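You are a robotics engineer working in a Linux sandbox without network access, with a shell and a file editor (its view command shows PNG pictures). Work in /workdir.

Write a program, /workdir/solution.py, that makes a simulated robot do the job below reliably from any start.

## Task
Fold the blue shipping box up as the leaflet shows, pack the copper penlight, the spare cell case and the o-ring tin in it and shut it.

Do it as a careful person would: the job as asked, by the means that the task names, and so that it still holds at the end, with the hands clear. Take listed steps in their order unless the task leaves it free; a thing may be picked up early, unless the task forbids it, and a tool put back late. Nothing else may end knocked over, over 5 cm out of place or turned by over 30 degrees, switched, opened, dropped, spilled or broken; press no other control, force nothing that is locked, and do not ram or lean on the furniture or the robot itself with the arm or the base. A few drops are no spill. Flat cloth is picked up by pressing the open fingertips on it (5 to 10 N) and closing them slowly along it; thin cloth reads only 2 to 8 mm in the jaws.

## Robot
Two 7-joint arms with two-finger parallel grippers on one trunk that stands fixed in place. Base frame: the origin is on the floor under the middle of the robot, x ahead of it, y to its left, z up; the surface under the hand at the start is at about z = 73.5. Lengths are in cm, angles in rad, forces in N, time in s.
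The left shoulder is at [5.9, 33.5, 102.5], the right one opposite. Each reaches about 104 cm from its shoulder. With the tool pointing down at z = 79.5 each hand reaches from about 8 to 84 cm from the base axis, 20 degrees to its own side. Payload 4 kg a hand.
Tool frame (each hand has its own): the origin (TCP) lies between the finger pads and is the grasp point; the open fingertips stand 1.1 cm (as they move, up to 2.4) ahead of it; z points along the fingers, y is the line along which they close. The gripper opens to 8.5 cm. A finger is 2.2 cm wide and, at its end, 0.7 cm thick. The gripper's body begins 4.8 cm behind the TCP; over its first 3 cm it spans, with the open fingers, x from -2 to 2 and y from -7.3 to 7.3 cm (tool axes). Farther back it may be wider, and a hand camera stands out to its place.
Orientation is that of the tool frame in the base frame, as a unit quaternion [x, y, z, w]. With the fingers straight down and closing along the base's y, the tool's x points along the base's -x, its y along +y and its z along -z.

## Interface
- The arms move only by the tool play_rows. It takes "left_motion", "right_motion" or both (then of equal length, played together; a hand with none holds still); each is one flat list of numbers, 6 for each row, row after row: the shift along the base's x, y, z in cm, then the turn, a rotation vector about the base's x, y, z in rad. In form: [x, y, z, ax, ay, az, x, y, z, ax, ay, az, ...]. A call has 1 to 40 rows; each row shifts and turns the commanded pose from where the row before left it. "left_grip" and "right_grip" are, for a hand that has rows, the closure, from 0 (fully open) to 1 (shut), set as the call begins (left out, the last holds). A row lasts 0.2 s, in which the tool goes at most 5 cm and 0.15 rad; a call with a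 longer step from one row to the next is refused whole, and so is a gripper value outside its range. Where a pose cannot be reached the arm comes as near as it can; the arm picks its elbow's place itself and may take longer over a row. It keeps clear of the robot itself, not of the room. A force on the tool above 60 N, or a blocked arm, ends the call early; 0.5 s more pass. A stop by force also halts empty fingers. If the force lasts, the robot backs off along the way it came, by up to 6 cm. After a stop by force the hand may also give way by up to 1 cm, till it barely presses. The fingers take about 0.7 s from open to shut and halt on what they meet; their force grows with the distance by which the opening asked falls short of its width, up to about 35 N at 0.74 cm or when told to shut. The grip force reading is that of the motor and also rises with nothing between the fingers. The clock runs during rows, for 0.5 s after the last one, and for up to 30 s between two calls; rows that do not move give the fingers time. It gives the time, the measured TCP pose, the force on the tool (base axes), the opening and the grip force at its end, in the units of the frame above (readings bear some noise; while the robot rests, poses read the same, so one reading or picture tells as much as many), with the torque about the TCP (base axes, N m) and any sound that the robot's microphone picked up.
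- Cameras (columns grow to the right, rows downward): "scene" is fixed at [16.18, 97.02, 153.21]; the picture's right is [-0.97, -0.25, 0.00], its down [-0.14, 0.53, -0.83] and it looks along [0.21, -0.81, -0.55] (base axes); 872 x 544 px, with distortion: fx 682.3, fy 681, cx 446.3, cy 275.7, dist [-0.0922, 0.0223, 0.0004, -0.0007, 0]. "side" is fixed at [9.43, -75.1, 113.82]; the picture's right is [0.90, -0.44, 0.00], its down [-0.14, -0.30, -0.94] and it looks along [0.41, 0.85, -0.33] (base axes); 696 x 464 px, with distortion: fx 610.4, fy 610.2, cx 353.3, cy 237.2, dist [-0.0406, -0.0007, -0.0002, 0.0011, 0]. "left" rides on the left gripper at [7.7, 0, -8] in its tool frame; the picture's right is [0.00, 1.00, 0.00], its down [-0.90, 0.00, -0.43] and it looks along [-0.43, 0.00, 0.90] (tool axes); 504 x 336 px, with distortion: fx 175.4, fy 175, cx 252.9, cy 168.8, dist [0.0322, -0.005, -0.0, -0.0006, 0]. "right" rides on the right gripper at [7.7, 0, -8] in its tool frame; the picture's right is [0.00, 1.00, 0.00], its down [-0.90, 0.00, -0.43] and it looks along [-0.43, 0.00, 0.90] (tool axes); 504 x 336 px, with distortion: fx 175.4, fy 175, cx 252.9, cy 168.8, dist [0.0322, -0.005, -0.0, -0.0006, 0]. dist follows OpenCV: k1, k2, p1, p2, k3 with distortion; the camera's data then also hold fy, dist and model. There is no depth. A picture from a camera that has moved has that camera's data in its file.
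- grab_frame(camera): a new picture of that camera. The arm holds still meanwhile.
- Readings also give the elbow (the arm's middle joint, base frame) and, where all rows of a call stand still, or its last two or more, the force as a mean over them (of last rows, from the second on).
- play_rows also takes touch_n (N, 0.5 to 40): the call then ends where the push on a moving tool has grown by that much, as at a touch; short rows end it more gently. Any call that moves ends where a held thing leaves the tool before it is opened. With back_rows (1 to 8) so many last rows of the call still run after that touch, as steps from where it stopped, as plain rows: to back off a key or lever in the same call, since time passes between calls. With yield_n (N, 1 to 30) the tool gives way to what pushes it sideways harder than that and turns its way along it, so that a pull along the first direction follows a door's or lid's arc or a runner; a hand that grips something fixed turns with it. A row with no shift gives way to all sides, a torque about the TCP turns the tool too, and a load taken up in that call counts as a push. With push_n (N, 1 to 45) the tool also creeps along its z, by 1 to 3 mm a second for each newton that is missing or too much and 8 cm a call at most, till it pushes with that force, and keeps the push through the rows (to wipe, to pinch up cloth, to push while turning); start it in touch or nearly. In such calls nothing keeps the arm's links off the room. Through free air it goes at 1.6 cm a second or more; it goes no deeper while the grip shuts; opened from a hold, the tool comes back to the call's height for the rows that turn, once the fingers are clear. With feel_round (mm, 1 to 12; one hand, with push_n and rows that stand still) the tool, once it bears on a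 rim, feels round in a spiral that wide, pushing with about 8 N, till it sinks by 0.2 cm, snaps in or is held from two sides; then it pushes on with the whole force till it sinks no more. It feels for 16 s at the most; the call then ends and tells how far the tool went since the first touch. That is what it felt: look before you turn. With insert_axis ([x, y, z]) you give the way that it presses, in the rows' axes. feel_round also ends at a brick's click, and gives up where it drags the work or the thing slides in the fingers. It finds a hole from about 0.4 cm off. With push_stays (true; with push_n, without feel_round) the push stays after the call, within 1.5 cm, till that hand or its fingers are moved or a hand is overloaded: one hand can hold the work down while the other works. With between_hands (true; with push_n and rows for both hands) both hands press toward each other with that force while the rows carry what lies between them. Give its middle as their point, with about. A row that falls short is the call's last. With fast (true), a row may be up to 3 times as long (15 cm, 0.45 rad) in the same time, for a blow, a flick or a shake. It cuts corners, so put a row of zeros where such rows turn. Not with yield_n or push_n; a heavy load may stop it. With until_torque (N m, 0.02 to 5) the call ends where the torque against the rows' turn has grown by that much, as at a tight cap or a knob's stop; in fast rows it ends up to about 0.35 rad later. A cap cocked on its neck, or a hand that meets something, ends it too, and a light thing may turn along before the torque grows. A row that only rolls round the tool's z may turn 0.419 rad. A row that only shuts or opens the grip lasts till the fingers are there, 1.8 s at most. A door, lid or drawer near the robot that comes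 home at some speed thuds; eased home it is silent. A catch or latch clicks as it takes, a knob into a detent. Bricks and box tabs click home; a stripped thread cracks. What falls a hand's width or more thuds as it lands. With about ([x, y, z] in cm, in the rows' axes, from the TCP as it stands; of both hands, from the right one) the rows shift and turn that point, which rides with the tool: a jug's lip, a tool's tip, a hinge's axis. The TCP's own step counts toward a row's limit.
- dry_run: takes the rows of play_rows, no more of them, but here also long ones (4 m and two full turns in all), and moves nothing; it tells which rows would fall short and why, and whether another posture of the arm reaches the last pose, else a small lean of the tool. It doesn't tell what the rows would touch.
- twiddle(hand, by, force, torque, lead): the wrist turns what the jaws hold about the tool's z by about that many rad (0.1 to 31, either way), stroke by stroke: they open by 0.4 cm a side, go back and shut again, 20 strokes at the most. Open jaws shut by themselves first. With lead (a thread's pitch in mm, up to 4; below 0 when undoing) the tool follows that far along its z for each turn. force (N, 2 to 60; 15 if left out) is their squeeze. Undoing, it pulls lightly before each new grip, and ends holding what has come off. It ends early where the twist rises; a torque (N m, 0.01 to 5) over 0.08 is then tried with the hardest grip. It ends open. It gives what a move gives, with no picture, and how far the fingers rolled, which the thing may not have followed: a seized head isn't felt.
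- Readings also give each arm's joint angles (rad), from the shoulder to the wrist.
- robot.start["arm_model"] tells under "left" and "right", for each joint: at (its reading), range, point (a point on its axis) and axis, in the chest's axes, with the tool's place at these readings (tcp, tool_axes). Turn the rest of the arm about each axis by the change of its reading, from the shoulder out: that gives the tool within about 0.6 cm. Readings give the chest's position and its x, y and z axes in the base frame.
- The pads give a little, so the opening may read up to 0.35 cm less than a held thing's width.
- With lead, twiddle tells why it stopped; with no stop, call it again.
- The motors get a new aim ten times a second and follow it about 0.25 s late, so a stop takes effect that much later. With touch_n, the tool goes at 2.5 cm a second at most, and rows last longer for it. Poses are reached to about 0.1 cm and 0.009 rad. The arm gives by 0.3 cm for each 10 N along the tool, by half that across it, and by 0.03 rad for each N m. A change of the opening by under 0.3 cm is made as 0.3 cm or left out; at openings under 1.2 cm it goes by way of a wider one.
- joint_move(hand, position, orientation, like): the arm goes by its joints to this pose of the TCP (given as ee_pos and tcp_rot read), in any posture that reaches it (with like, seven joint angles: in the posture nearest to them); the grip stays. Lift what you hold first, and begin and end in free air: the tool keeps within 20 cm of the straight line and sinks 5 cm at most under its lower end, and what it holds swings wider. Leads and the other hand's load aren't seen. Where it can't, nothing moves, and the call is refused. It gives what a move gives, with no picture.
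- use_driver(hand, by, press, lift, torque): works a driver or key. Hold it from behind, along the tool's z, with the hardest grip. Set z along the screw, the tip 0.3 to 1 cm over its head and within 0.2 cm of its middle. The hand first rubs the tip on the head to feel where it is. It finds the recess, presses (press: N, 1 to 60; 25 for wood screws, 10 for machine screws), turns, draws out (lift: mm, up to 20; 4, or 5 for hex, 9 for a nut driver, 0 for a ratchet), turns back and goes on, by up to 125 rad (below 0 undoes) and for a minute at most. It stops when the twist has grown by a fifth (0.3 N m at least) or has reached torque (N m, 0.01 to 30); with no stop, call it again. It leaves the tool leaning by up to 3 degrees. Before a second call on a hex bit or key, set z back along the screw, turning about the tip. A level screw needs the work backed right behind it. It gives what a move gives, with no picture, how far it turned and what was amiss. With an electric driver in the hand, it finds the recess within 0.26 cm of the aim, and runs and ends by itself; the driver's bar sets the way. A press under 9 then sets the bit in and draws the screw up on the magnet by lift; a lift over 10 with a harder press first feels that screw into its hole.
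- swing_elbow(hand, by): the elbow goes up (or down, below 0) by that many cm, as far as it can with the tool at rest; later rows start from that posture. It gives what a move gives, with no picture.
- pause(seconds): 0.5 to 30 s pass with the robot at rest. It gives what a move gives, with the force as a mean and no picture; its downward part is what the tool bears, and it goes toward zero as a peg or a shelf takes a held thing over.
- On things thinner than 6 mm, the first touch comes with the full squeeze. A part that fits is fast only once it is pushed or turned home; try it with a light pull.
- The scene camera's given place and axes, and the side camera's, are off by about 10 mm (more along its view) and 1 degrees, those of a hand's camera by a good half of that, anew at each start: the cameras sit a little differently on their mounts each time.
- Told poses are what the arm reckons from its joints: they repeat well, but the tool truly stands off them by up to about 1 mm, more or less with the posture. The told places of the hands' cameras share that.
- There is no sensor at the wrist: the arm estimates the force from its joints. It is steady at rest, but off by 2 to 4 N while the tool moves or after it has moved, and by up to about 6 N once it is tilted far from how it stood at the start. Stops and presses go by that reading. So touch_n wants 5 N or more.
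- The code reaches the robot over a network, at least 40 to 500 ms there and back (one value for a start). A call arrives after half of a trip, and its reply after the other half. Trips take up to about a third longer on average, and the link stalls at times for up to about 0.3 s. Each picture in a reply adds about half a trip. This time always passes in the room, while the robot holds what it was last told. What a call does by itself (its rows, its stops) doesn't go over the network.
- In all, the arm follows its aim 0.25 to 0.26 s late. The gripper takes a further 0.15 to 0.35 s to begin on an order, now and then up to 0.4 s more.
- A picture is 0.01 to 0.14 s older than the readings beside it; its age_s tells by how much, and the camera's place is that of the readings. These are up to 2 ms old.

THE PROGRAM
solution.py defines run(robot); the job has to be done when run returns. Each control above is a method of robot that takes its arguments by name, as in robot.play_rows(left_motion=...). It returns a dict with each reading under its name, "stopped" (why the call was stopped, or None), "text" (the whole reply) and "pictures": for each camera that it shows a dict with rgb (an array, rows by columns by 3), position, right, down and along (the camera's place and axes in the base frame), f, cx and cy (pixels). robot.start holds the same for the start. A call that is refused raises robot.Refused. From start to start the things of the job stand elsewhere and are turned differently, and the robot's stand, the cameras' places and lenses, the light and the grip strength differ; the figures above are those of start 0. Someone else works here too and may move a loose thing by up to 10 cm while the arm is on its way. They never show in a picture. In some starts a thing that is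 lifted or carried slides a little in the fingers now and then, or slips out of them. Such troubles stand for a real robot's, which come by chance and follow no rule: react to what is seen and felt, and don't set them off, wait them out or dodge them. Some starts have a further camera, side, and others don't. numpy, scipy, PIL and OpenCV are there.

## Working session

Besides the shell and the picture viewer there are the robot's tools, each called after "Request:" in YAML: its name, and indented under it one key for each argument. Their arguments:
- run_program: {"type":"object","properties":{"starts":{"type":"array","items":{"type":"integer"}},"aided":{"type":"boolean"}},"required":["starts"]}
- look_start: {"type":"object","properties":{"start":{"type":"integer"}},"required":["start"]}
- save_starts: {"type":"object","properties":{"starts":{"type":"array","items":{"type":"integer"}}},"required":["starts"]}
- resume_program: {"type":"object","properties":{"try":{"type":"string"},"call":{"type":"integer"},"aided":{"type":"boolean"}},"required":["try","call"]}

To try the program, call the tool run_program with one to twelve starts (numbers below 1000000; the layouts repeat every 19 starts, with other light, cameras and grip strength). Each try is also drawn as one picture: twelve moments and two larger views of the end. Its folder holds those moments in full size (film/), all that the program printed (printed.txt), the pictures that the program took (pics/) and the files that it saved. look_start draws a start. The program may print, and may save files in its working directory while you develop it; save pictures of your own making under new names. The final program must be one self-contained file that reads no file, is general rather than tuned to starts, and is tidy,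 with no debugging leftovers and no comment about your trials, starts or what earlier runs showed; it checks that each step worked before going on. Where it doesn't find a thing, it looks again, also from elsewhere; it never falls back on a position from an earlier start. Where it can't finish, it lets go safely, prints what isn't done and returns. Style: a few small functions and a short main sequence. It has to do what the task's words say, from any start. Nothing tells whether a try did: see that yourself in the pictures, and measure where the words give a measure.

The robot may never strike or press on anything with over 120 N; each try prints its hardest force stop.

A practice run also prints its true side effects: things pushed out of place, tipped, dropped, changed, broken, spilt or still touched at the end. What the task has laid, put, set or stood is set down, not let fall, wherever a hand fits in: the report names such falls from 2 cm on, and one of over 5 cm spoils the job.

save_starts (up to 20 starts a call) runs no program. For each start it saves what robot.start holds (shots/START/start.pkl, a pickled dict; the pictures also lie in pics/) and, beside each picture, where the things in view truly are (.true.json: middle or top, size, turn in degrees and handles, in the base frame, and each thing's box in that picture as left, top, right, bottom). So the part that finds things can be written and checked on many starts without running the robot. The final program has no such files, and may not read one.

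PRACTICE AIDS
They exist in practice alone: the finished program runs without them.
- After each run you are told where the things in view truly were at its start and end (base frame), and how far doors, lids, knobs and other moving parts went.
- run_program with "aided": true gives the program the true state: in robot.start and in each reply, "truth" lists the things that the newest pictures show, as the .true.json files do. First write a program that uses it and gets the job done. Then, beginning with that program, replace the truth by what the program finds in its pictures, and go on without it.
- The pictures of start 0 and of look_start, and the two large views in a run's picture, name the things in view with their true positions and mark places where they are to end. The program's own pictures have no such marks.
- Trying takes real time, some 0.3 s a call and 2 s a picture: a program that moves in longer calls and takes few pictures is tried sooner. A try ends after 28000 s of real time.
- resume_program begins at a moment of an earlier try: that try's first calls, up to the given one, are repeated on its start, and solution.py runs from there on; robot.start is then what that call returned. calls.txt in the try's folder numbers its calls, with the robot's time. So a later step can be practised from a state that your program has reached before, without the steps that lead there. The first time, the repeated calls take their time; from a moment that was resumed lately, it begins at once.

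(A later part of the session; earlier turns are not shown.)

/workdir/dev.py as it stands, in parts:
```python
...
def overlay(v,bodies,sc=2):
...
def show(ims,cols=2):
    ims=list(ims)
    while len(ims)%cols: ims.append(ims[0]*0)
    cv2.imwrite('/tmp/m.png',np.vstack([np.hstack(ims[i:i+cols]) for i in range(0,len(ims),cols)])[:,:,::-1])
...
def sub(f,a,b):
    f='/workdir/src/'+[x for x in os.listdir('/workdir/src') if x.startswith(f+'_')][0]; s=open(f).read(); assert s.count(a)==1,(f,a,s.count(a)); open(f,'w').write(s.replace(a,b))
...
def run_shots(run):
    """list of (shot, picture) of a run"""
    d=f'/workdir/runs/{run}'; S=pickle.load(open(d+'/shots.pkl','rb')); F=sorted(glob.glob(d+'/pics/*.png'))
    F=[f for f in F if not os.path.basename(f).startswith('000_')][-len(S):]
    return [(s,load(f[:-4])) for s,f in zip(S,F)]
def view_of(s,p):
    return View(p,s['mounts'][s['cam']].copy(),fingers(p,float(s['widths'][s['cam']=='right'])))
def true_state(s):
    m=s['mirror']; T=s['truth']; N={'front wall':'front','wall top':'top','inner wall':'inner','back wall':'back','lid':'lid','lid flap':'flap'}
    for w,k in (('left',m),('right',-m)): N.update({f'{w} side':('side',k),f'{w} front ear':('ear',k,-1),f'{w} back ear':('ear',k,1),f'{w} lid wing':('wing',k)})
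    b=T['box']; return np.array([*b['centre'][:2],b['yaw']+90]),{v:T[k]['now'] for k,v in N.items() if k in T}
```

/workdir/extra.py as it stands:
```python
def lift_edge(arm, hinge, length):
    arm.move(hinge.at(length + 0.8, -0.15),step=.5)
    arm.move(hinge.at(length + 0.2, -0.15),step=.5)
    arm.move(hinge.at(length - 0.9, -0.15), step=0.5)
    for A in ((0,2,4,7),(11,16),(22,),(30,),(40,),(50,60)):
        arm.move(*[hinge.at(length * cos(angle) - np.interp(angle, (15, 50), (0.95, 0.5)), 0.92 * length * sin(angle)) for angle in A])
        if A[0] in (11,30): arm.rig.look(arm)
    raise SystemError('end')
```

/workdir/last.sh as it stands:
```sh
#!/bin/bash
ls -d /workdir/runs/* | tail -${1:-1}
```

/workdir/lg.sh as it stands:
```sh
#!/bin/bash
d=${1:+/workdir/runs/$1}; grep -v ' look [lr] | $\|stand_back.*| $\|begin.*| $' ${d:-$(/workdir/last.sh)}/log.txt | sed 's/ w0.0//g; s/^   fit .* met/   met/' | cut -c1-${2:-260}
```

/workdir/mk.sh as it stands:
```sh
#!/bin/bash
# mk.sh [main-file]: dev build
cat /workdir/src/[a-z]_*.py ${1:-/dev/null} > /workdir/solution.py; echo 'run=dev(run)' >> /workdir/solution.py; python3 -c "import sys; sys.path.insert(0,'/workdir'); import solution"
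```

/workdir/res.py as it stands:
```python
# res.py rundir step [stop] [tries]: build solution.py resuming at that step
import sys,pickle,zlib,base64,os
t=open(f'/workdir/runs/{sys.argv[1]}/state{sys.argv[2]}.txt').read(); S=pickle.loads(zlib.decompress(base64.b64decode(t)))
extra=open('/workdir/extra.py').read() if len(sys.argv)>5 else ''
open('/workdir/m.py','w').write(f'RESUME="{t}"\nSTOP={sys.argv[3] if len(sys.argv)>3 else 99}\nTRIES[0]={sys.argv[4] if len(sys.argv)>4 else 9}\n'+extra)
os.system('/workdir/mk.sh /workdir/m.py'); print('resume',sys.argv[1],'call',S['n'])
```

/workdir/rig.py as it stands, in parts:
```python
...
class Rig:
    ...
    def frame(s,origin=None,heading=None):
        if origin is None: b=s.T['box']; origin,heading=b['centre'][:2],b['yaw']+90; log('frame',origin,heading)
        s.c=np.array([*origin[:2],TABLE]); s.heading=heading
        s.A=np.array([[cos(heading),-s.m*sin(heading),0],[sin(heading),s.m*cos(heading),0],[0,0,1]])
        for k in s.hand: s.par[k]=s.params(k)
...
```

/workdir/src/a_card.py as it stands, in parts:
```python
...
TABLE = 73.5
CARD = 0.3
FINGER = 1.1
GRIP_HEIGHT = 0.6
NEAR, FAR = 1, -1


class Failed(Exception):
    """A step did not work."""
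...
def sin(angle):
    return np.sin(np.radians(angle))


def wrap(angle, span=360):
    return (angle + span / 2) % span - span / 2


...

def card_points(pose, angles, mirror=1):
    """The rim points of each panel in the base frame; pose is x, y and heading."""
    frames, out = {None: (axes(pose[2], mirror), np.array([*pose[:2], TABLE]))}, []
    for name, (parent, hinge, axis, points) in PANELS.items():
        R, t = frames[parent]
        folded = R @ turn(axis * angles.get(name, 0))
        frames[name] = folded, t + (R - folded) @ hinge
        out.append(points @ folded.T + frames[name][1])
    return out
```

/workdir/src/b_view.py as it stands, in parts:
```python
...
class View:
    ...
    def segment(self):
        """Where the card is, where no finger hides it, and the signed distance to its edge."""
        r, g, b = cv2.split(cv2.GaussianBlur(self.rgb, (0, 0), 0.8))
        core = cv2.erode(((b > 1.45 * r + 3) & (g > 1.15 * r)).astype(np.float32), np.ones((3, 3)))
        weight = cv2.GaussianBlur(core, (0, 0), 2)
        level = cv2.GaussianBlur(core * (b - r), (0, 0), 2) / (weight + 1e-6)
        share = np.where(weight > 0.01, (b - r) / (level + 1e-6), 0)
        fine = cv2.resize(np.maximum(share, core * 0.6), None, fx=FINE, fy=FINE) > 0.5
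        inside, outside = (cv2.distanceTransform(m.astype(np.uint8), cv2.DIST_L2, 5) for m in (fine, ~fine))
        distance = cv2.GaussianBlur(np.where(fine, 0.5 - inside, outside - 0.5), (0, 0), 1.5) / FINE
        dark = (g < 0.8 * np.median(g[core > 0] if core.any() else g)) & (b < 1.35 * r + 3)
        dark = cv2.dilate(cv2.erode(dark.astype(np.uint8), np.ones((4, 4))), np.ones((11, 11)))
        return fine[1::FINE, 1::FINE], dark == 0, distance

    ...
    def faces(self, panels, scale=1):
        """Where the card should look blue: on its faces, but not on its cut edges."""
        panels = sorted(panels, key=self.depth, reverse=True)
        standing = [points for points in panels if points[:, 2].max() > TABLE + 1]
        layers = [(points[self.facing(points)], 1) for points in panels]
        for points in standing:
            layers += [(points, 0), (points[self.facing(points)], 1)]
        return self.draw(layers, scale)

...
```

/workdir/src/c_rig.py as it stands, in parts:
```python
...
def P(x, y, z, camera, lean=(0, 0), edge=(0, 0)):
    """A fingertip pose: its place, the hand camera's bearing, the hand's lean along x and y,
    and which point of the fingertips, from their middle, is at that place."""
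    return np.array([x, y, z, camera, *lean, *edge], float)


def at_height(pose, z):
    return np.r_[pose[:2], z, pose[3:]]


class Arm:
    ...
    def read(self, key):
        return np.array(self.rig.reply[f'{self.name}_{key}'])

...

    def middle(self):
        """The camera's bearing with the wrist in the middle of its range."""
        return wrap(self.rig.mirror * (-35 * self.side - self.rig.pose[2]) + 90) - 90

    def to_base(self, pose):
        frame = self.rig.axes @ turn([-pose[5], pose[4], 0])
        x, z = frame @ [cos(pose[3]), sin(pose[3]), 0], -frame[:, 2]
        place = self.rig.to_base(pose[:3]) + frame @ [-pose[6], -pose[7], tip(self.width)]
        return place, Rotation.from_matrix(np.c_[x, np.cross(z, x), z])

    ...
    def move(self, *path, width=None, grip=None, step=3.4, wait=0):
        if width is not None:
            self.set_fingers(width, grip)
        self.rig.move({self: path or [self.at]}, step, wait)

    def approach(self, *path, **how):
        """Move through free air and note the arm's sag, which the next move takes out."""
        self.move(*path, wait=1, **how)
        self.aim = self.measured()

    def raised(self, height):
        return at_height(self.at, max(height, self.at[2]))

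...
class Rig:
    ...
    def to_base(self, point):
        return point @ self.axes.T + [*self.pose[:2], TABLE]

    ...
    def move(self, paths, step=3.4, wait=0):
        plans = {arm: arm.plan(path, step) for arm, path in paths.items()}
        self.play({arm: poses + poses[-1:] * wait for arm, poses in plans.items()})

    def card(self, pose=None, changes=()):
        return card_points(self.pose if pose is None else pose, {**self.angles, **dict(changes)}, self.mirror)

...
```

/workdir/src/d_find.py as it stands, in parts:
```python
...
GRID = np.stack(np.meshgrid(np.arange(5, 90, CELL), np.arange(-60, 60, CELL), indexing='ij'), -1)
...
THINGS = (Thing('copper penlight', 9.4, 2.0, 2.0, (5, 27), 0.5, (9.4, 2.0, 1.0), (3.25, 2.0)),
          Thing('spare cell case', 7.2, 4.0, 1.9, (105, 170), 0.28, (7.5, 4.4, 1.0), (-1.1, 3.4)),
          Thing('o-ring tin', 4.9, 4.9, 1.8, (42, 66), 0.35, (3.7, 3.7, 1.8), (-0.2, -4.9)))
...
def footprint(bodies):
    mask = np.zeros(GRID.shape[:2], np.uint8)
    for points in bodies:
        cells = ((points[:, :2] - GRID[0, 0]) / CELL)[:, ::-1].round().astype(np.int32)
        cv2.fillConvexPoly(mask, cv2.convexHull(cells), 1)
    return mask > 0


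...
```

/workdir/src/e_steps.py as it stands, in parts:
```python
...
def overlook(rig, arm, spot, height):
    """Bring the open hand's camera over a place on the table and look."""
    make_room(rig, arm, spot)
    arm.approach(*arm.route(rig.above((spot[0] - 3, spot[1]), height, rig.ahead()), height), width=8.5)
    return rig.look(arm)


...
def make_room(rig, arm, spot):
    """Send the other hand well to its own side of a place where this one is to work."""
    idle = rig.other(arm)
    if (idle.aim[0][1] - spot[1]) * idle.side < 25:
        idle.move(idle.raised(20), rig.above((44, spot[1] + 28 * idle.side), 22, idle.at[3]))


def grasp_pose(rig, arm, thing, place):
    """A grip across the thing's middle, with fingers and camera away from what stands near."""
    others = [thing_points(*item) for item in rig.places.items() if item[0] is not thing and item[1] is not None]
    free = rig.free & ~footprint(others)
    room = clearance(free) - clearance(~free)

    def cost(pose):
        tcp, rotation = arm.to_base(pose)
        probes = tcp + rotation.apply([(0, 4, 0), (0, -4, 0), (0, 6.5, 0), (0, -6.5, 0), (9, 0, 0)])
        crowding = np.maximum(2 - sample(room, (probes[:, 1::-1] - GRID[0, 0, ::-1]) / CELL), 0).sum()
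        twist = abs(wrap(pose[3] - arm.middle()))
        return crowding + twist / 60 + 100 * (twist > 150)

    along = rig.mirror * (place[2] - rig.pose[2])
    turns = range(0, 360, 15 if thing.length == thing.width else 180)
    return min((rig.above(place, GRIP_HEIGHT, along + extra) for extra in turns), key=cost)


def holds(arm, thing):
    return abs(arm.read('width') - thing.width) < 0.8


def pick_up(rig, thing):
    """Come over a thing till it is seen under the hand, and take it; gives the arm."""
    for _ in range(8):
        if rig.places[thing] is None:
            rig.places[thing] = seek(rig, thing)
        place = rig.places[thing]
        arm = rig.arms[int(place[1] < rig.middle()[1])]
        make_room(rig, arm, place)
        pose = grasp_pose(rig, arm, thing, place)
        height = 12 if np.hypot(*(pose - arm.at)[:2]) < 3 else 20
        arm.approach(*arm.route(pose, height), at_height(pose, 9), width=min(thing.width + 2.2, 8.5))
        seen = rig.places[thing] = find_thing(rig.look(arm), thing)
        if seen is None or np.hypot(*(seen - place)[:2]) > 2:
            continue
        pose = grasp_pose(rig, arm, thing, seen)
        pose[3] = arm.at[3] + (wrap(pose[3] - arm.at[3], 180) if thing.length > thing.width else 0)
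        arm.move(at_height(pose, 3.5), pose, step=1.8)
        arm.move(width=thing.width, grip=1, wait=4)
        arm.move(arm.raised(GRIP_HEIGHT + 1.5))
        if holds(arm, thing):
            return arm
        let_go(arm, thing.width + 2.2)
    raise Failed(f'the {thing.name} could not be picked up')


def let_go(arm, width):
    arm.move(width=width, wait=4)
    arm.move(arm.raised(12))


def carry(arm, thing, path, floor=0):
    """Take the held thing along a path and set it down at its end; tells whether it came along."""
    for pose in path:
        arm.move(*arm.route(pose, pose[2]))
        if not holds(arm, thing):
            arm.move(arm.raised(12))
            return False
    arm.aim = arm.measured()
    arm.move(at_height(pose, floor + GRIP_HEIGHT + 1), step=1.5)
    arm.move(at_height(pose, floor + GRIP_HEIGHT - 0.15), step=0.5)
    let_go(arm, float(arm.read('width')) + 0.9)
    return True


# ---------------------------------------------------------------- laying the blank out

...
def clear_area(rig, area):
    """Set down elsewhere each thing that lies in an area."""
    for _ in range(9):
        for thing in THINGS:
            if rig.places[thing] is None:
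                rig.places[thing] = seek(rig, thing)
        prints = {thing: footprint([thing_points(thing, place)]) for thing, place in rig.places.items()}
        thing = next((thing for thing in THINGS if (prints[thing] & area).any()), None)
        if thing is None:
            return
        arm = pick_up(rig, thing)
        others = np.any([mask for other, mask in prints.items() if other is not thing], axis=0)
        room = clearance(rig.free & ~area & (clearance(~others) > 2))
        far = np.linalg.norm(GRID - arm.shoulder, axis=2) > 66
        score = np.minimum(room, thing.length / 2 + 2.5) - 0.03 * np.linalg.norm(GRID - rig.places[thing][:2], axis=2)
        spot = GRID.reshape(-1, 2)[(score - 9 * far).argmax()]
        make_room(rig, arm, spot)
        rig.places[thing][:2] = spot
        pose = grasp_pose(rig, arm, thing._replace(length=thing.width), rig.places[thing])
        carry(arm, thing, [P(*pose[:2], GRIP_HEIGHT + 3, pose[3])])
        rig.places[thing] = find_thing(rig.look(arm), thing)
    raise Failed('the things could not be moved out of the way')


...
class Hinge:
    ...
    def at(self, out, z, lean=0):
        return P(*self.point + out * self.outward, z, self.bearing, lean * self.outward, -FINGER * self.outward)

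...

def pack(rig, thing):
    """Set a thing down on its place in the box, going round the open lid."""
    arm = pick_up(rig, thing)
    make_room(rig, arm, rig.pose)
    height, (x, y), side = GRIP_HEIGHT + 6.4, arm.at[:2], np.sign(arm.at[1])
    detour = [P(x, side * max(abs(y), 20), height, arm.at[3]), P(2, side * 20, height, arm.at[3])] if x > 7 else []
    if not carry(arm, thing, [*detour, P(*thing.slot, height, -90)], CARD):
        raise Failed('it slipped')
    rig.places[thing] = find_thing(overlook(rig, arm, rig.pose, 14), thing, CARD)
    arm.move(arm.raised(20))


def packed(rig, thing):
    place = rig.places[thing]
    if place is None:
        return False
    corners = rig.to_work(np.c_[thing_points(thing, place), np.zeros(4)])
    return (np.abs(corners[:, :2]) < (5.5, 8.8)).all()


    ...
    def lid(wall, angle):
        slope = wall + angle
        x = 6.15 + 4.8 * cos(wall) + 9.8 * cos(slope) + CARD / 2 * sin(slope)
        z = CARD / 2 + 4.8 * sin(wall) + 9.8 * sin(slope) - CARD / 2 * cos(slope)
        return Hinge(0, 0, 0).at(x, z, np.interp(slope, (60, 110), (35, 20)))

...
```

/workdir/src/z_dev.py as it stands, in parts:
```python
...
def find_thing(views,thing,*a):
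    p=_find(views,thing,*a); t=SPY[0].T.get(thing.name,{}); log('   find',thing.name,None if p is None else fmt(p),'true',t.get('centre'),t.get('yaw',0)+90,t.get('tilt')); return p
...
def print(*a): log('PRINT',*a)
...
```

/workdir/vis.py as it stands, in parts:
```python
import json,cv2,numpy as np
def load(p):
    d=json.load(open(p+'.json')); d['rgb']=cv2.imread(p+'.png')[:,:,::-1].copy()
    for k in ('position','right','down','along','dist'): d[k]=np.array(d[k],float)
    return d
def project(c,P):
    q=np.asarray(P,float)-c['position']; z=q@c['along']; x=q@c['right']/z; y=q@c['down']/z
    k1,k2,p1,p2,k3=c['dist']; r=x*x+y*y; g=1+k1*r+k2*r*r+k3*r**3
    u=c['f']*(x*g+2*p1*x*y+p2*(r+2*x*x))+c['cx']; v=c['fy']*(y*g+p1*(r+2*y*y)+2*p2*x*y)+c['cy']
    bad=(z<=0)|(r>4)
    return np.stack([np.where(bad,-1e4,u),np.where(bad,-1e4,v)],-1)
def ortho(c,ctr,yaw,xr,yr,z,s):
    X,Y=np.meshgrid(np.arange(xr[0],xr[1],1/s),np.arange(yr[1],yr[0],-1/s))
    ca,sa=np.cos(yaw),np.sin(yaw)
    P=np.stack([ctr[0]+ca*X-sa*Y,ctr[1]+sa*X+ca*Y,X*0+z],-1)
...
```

```bash
cd /workdir && python3 - <<'EOF'
from dev import *
sub('c','''    def middle(self):
        """The camera's''','''    def reaches(self, spots):
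        """Whether the upright hand can work at places given in the base frame."""
        return np.abs(np.linalg.norm(np.asarray(spots)[..., :2] - self.shoulder, axis=-1) - 45.5) < 22.5

    def middle(self):
        """The camera's''')
sub('e','''        arm = rig.arms[int(place[1] < rig.middle()[1])]
''','''        arm = max(rig.arms, key=lambda arm: (arm.reaches(place), arm.side * (place[1] - rig.middle()[1])))
''')
sub('e','''        far = np.linalg.norm(GRID - arm.shoulder, axis=2) > 66
''','')
sub('e','(score - 9 * far)','(score + 9 * arm.reaches(GRID))')
sub('e','''    free = rig.free & ~footprint(others)
''','''    free = rig.free & ~footprint(others + standing(rig.card()))
''')
sub('a','''def card_points(''','''def standing(panels):
    return [points for points in panels if points[:, 2].max() > TABLE + 1]


def card_points(''')
sub('b','''        standing = [points for points in panels if points[:, 2].max() > TABLE + 1]
''','')
sub('b','for points in standing:','for points in standing(panels):')
s=open('src/e_steps.py').read()
a=s.index('def carry('); b=s.index('# ---------------------------------------------------------------- laying')
s=s[:a]+'''def set_down(arm, floor=0):
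    arm.approach(at_height(arm.at, floor + GRIP_HEIGHT + 1), step=1.5)
    arm.move(at_height(arm.at, floor + GRIP_HEIGHT - 0.15), step=0.5)
    let_go(arm, float(arm.read('width')) + 0.9)


def carry(arm, thing, path):
    """Take the held thing along a path; tells whether it came along. If the way is barred, it is put back."""
    done = [arm.raised(path[0][2])]
    try:
        for pose in [done[0], *path]:
            arm.move(pose)
            done.append(pose)
            if not holds(arm, thing):
                return False
    except Failed:
        arm.move(*reversed(done))
        set_down(arm)
        raise
    return True


'''+s[b:]
a=s.index('def pack('); b=s.index('def packed')
s=s[:a]+'''def way_round(rig, arm):
    """Waypoints that lead the hand, as it stands, past the open lid."""
    (x, y), camera = arm.at[:2], arm.at[3]
    for side in (np.sign(y), -np.sign(y)):
        lane = side * max(16, 10.5 - 10 * side * sin(camera))
        path = [P(along, lane, CARRY_HEIGHT, camera) for along in (22, 12, 2) if along < x - 3]
        if x < 22 or all(arm.reaches(rig.to_base(pose[:3])) for pose in path):
            break
    return path


def pack(rig, thing):
    """Set a thing down on its place in the box."""
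    arm = pick_up(rig, thing)
    make_room(rig, arm, rig.pose)
    if not carry(arm, thing, [*way_round(rig, arm), P(*thing.slot, CARRY_HEIGHT, -90)]):
        raise Failed('it slipped')
    set_down(arm, CARD)
    rig.places[thing] = find_thing(overlook(rig, arm, rig.pose, 14), thing, CARD)
    arm.move(arm.raised(20))


'''+s[b:]
open('src/e_steps.py','w').write(s)
sub('e','''        carry(arm, thing, [P(*pose[:2], GRIP_HEIGHT + 3, pose[3])])
''','''        if carry(arm, thing, [at_height(pose, GRIP_HEIGHT + 3)]):
            set_down(arm)
        arm.move(arm.raised(12))
''')
sub('a','GRIP_HEIGHT = 0.6\n','GRIP_HEIGHT = 0.6\nCARRY_HEIGHT = 6.8\n')
EOF
python3 res.py 046_start26 17 99 1
```

```text
resume 046_start26 call 249
```

Request:
resume_program:
  try: "046_start26"
  call: 249
  aided: true

```text
start 26: the program ran to its end; ended at 648 s after 37 calls; force stops 0; side effects: none; picture: runs/047_start26/film.png
truly, at the start (base frame, cm): blue shipping box middle [44.4, -1.7, 73.6], turned -91.0 degrees; copper penlight middle [54.6, 16.9, 74.5], turned 6.0 degrees; blue shipping box inside top [44.5, -1.7, 73.8], turned -91.0 degrees; spare cell case middle [58.6, -24.8, 74.4], turned -50.0 degrees; o-ring tin middle [32.0, -28.5, 74.4], turned -46.0 degrees; lamp thumb nut middle [46.5, -55.0, 82.3], turned -90.0 degrees; burnt board middle [55.5, -41.5, 74.9], turned -90.0 degrees; ribbed parts rest middle [45.0, -41.5, 74.1], turned -90.0 degrees; front frame middle [46.5, -60.0, 81.1], turned -90.0 degrees; cover pane middle [46.5, -60.0, 80.4], turned -90.0 degrees; reflector block middle [46.5, -60.0, 79.2], turned -90.0 degrees; spacer plate middle [46.5, -60.0, 78.0], turned -90.0 degrees; new board middle [46.5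, -60.0, 77.5], turned -90.0 degrees; blue shipping box left side middle [44.6, 9.9, 73.6], turned to 0.0 degrees (shut 90.0, open 0.0); blue shipping box left back ear middle [53.1, 9.7, 73.6], turned to 0.0 degrees (shut 90.0, open 0.0); blue shipping box right back ear middle [52.6, -13.4, 73.6], turned to 0.0 degrees (shut 90.0, open 0.0)
truly, at the end (base frame, cm): blue shipping box middle [44.6, 4.1, 73.6], turned -180.0 degrees; copper penlight middle [42.7, -0.2, 74.8], turned 93.0 degrees; spare cell case middle [63.1, -29.5, 74.4], turned -51.0 degrees; o-ring tin middle [49.5, 4.0, 74.7], turned -99.0 degrees; blue shipping box wall top middle [44.5, 9.9, 78.5], turned to 78.7 degrees (shut 90.0, open 0.0); blue shipping box lid flap middle [44.5, 9.1, 76.6], turned to 87.7 degrees (shut 90.0, open 0.0); blue shipping box inner wall middle [44.5, 9.5, 76.2], turned to 100.3 degrees (shut 90.0, open 0.0); blue shipping box front wall middle [44.5, 10.2, 76.1], turned to 89.5 degrees (shut 90.0, open 0.0); blue shipping box lid middle [44.6, 3.3, 78.5], turned to 91.9 degrees (shut 90.0, open 0.0); blue shipping box left lid wing middle [53.2, 3.7, 76.8], turned to 92.7 degrees (shut 90.0, open 0.0); blue shipping box right lid wing middle [35.9, 3.6, 76.8], turned to 91.9 degrees (shut 90.0, open 0.0); blue shipping box left side middle [53.7, 4.1, 76.1], turned to 89.6 degrees (shut 90.0, open 0.0); blue shipping box right side middle [35.4, 4.0, 76.1], turned to 89.6 degrees (shut 90.0, open 0.0); blue shipping box back wall middle [44.6, -2.2, 76.1], turned to 87.3 degrees (shut 90.0, open 0.0); blue shipping box right back ear middle [38.1, -1.8, 76.1], turned to 89.4 degrees (shut 90.0, open 0.0); blue shipping box left back ear middle [51.0, -1.8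, 76.1], turned to 89.4 degrees (shut 90.0, open 0.0)
truly, parts that move: blue shipping box left side turns from 90 (shut) to 0 (open) degrees: 0 at the start, 0 to 89.6 on the way, 89.6 at the end; blue shipping box left back ear turns from 90 (shut) to 0 (open) degrees: 0 at the start, 0 to 90.1 on the way, 89.4 at the end; blue shipping box right back ear turns from 90 (shut) to 0 (open) degrees: 0 at the start, 0 to 91 on the way, 89.4 at the end; blue shipping box wall top turns from 90 (shut) to 0 (open) degrees: 79.1 at the start, 78.7 to 79.1 on the way, 78.7 at the end; blue shipping box front wall turns from 90 (shut) to 0 (open) degrees: 89.5 at the start, 89.5 to 90.5 on the way, 89.5 at the end; blue shipping box inner wall turns from 90 (shut) to 0 (open) degrees: 99.9 at the start, 99.9 to 100.3 on the way, 100.3 at the end; blue shipping box right front ear turns from 90 (shut) to 0 (open) degrees: 89.6 at the start, 89.6 to 90.8 on the way, 89.6 at the end; blue shipping box lid turns from 90 (shut) to 0 (open) degrees: 0.1 at the start, 0 to 92.8 on the way, 91.9 at the end
```

```bash
cd /workdir; ./lg.sh
```

```text
== step 17 call 249 pack the o-ring tin
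[250] 577s pick_up b:32.39,12.62,8.99 F 2,-0,-1 w7.1 J 0.12,0.28,-0.04,2.37,0.02,0.49,0.60 | box -0.3,-0.0 0 FW=90 TOP=79 IW=100 LID=26 FLAP=79 fS=89 fEf=90 fW=93 nS=89 nW=92
[251] 0s pick_up look r | fEb=90
   find o-ring tin 31.88,-28.62,90.00 true [32.0, -28.5, 74.4] 44.0 0
[252] 580s pick_up b:32.29,12.63,0.57 F 1,0,-1 w7.1 J 0.17,0.57,0.00,2.46,0.05,0.11,0.56 | 
[253] 583s pick_up b:32.27,12.59,0.55 F 2,1,-1 w4.9 J 0.17,0.55,-0.00,2.46,0.05,0.13,0.56 | 
[254] 584s pick_up b:32.26,12.64,2.07 F 1,-0,-1 w4.9 J 0.16,0.50,-0.01,2.45,0.05,0.19,0.56 | 
[255] 586s make_room f:-28.07,0.52,21.99 F 2,-2,-0 w8.5 | 
[256] 588s carry b:32.27,12.61,6.85 F 3,1,-1 w4.9 J 0.14,0.33,-0.03,2.40,0.04,0.40,0.57 | 
[257] 589s carry b:21.97,17.58,6.76 F 0,-0,-0 w4.9 J 0.59,0.33,-0.03,2.42,0.04,0.39,0.13 | nEb=91
[258] 591s carry b:12.00,17.57,6.72 F 1,-1,-2 w4.8 | BW=43
[259] 593s carry b:2.06,17.61,6.75 F 3,-1,-1 w4.8 | 
[260] 595s carry b:-0.16,-4.95,6.73 F 3,-0,-0 w4.8 | 
[261] 597s set_down b:-0.13,-4.95,1.91 F 0,2,-1 w4.8 | 
[262] 599s set_down b:-0.24,-4.88,0.79 F 2,-1,1 w4.8 | 
[263] 601s let_go b:-0.22,-4.89,0.74 F 2,-1,-1 w5.8 | 
[264] 602s let_go b:-0.24,-4.85,12.02 F 1,0,-0 w5.8 | 
[265] 604s overlook b:-0.04,3.03,13.92 F 2,0,0 w8.5 | 
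   find o-ring tin 49.44,3.94,135.00 true [49.5, 4.0, 74.7] -9.0 0
[267] 606s pack b:-0.00,2.98,20.01 F 1,-1,-1 w8.5 | 
   met 0.89
   err -0.23,-0.11 -0.2 fS 91/89 nS 90/89 nEf 87/-1 fEf 86/90 nEb 89/91 fEb 94/90 IW 46/100 TOP 49/79 FW 87/90 nW 101/92 fW 96/93 FLAP 86/79 BW 39/43 LID 39/26
== step 18 call 270 shut the lid
[275] 622s shut (oth -2,-1,19) b:16.92,0.07,9.68 F 2,1,-0 | 
[276] 627s shut (oth -3,-2,19) b:-2.15,-0.06,9.66 F 5,2,8 | BW=90 LID=60 FLAP=77
[277] 631s shut f:-4.35,-0.02,6.21 F -0,-2,-3 | FLAP=113
[278] 632s shut b:-2.72,-0.09,8.46 F 4,-1,3 | LID=68 FLAP=120
[279] 633s shut f:-4.75,-0.03,6.17 F -1,-2,1 | FLAP=111
[280] 635s shut b:-3.12,-0.11,7.37 F 4,0,5 | LID=77 FLAP=115
[281] 638s shut f:-8.92,-0.10,6.22 F 0,-1,0 | LID=79 FLAP=98
[282] 640s shut b:-3.65,-0.12,5.30 F 4,4,17 | LID=93 FLAP=88
[283] 643s shut (oth 4,3,16) | box -0.3,-0.2 0
[284] 646s stand_back f:-10.09,-0.18,20.04 F 1,-1,-1 b:19.85,0.07,19.94 F 3,0,0 | BW=87
   met 0.98
   err -0.17,-0.16 -0.5 fS 92/90 nS 92/90 nEf 86/-1 fEf 86/90 nEb 89/89 fEb 94/90 IW 46/100 TOP 51/79 FW 88/90 nW 101/92 fW 96/93 FLAP 86/88 BW 89/87 LID 89/92
```

View /workdir/runs/047_start26/film.png

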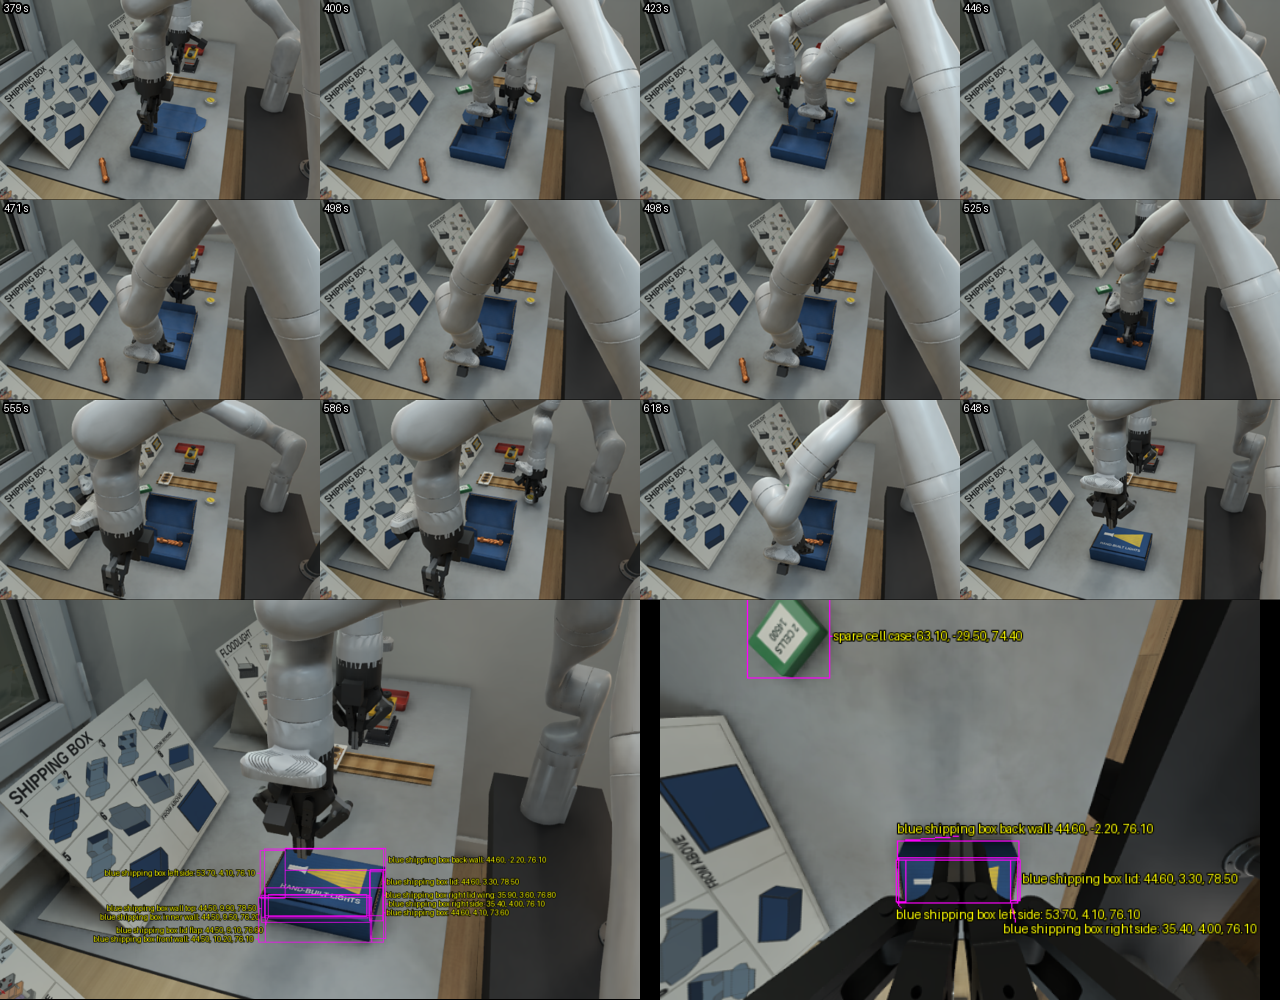

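```bash
cd /workdir
cat src/[a-y]_*.py > final.py; wc final.py; echo 'TRIES[0]=3' > m.py; ./mk.sh m.py
```

```text
  984  5295 43634 final.py
```

```bash
cd /workdir && cat > t5.py <<'EOF'
from dev import *
ims=[]
for arg in sys.argv[1:]:
    if '_' in arg: L=run_shots(arg); continue
    for s,p in L:
        if s['n']==abs(int(arg)):
            if int(arg)<0: ims.append(cv2.resize(p['rgb'],None,fx=1.3,fy=1.3,interpolation=cv2.INTER_CUBIC)); continue
            v=view_of(s,p); pose,ang=true_state(s) if s['truth'] else (s['pose'],s['angles']); ims.append(cv2.resize(overlay(v,card_points(pose,ang,s['mirror'])),(655,437),interpolation=cv2.INTER_AREA))
show(ims,min(3,len(ims)))
EOF
python3 t5.py 046_start26 -215 -232 -251 -226 -245 047_start26 -266
```

```text
(no output)
```

View /tmp/m.png

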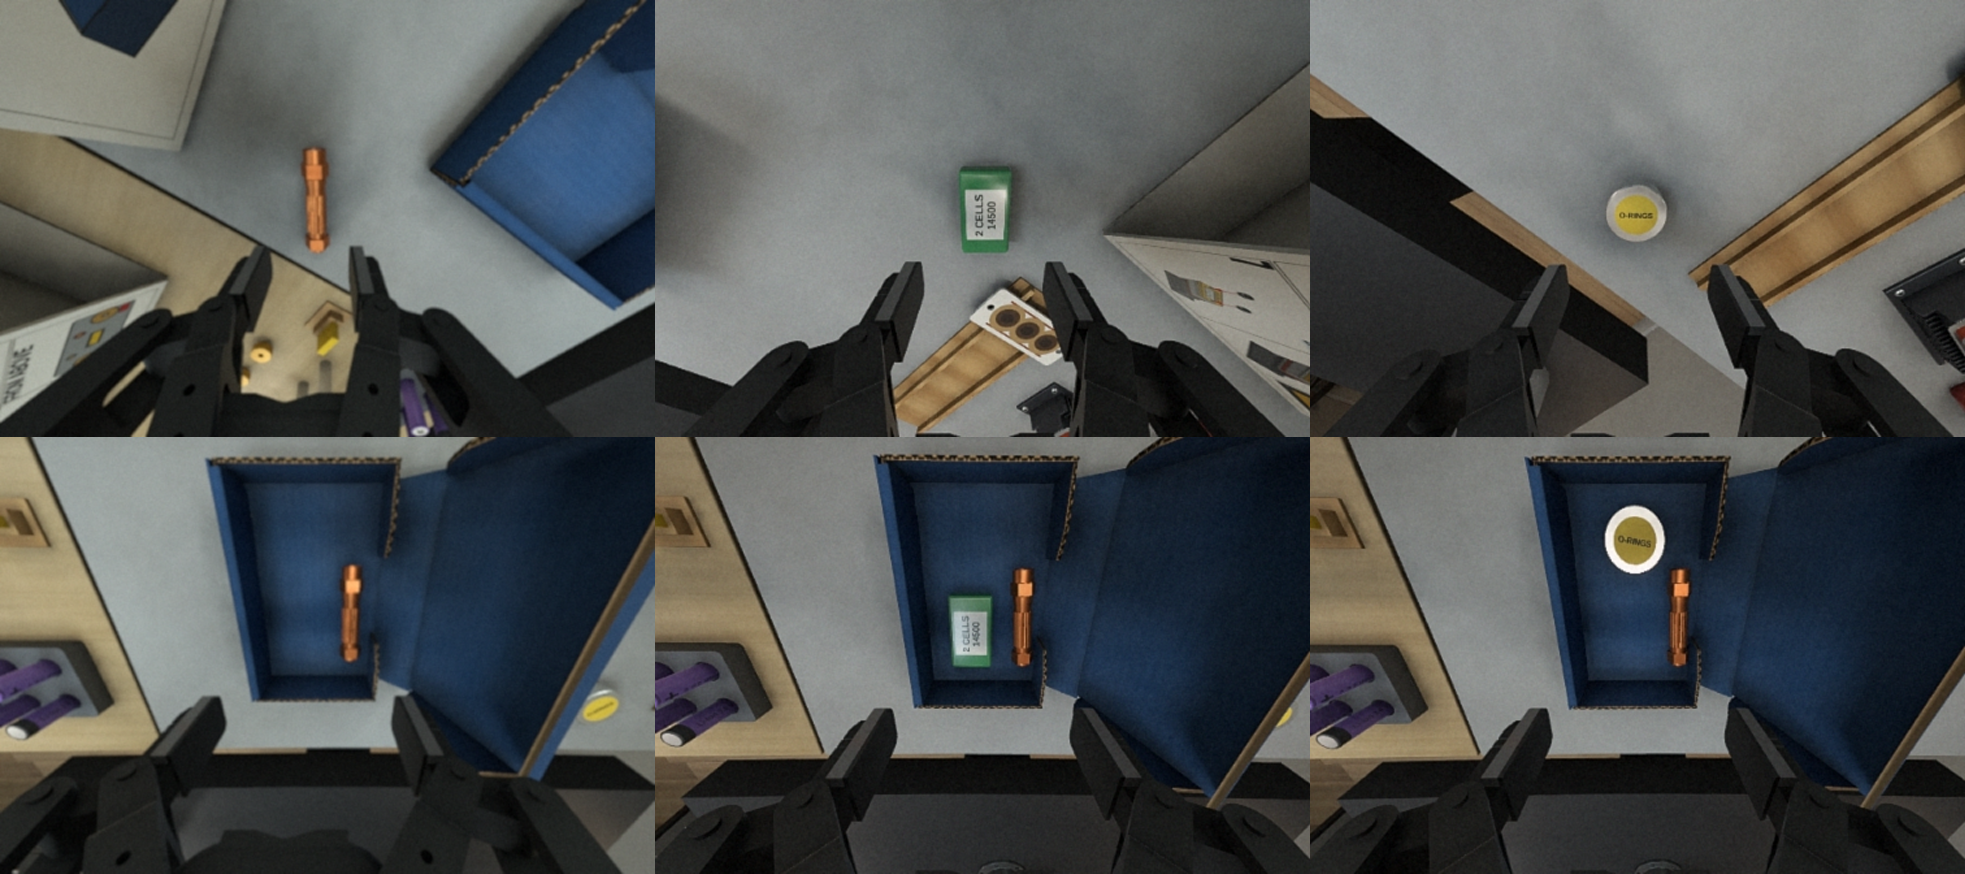

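```bash
cd /workdir && python3 - <<'EOF'
from dev import *
sub('b','& (b < 1.35 * r + 3)\n','& (np.maximum(g, b) < 1.35 * r + 3) & (r < 1.7 * b + 3)\n')
EOF
cat > t7.py <<'EOF'
from dev import *
for run in sys.argv[1:]:
  for s,p in run_shots(run):
    if not s['truth']: continue
    v=view_of(s,p); out=[]; t0=time.process_time()
    for th in THINGS:
        t=s['truth'].get(th.name); inside=t and t['centre'][2]>74.6
        f=find_thing([v],th,CARD if inside else 0)
        if f is not None: out.append(f"{th.name[:6]} {f[:2]-t['centre'][:2]} {wrap(f[2]-t['yaw']-90,180):.0f}")
        elif th.name in s['fresh']: out.append(th.name[:6]+' miss')
    print(s['n'],s['cam'][0],s['stack'][-3:-1],*out,f'{time.process_time()-t0:.1f}')
EOF
python3 t7.py 046_start26 047_start26 | tail -32
```

```text
165 r ['begin', 'look'] copper miss spare  miss o-ring [-0.06 -0.19] 1 0.1
174 l ['inspect', 'look'] copper [ 0.06 -0.21] 0 spare  miss o-ring miss 0.1
175 r ['inspect', 'look'] copper [-0.13  0.18] 1 spare  [0.06 0.1 ] -1 o-ring [ 0.   -0.12] 46 0.1
177 r ['begin', 'look'] copper miss spare  [-0.12 -0.44] 1 o-ring miss 0.1
186 l ['inspect', 'look'] copper [ 0.04 -0.22] -0 spare  miss o-ring miss 0.1
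187 r ['inspect', 'look'] copper miss spare  [-2.52 -1.1 ] 49 o-ring [-0.25 -0.13] 1 0.1
189 r ['begin', 'look'] copper miss spare  [ 0.15 -0.04] -1 o-ring [-0.12 -0.12] 46 0.1
198 l ['inspect', 'look'] copper [ 0.08 -0.19] -0 spare  miss o-ring miss 0.1
199 r ['inspect', 'look'] copper miss spare  [ 0.12 -0.01] -0 o-ring [-0.12 -0.25] -44 0.1
201 r ['begin', 'look'] copper miss spare  [ 0.14 -0.03] -0 o-ring [-0.12 -0.12] 46 0.1
212 l ['inspect', 'look'] copper [ 0.1  -0.18] 1 spare  miss o-ring miss 0.1
213 r ['inspect', 'look'] copper miss spare  [ 0.13 -0.04] -0 o-ring [-0.12 -0.25] -44 0.1
215 l ['pick_up', 'look'] copper [-0.22 -0.05] -0 spare  miss o-ring miss 0.1
226 l ['overlook', 'look'] copper [-0.2  -0.17] -1 spare  miss o-ring [-0.25 -0.25] 46 0.1
229 l ['inspect', 'look'] copper [-0.31 -0.36] 2 spare  miss o-ring miss 0.1
230 r ['inspect', 'look'] copper miss spare  [0.1  0.03] -1 o-ring [-0.12 -0.13] -17 0.1
232 r ['pick_up', 'look'] copper miss spare  [-0.37 -0.3 ] -0 o-ring miss 0.1
245 r ['overlook', 'look'] copper [-0.08 -0.14] -0 spare  [-0.45 -0.05] 0 o-ring miss 0.1
248 l ['inspect', 'look'] copper [-0.33 -0.24] 1 spare  [-0.45 -0.17] 0 o-ring [-0.12 -0.88] -44 0.1
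249 r ['inspect', 'look'] copper miss spare  miss o-ring miss 0.1
251 r ['pick_up', 'look'] copper miss spare  miss o-ring [-0.12 -0.12] 46 0.1
258 l ['inspect', 'look'] copper [-0.21 -0.33] 1 spare  [-0.45 -0.3 ] 0 o-ring miss 0.1
259 r ['inspect', 'look'] copper [0.39 0.02] -0 spare  [-0.33  0.33] 0 o-ring miss 0.1
251 r ['pick_up', 'look'] copper miss spare  miss o-ring [-0.12 -0.12] 46 0.1
266 r ['overlook', 'look'] copper [-0.07 -0.16] 1 spare  miss o-ring [-0.06 -0.06] -36 0.1
269 l ['inspect', 'look'] copper [-0.2  -0.27] 2 spare  miss o-ring [-0.25 -0.25] -81 0.1
270 r ['inspect', 'look'] copper miss spare  miss o-ring miss 0.1
272 r ['begin', 'look'] copper miss spare  miss o-ring miss 0.1
285 l ['inspect', 'look'] copper miss spare  miss o-ring miss 0.1
286 r ['inspect', 'look'] copper miss spare  [0.13 0.03] -0 o-ring miss 0.1
```

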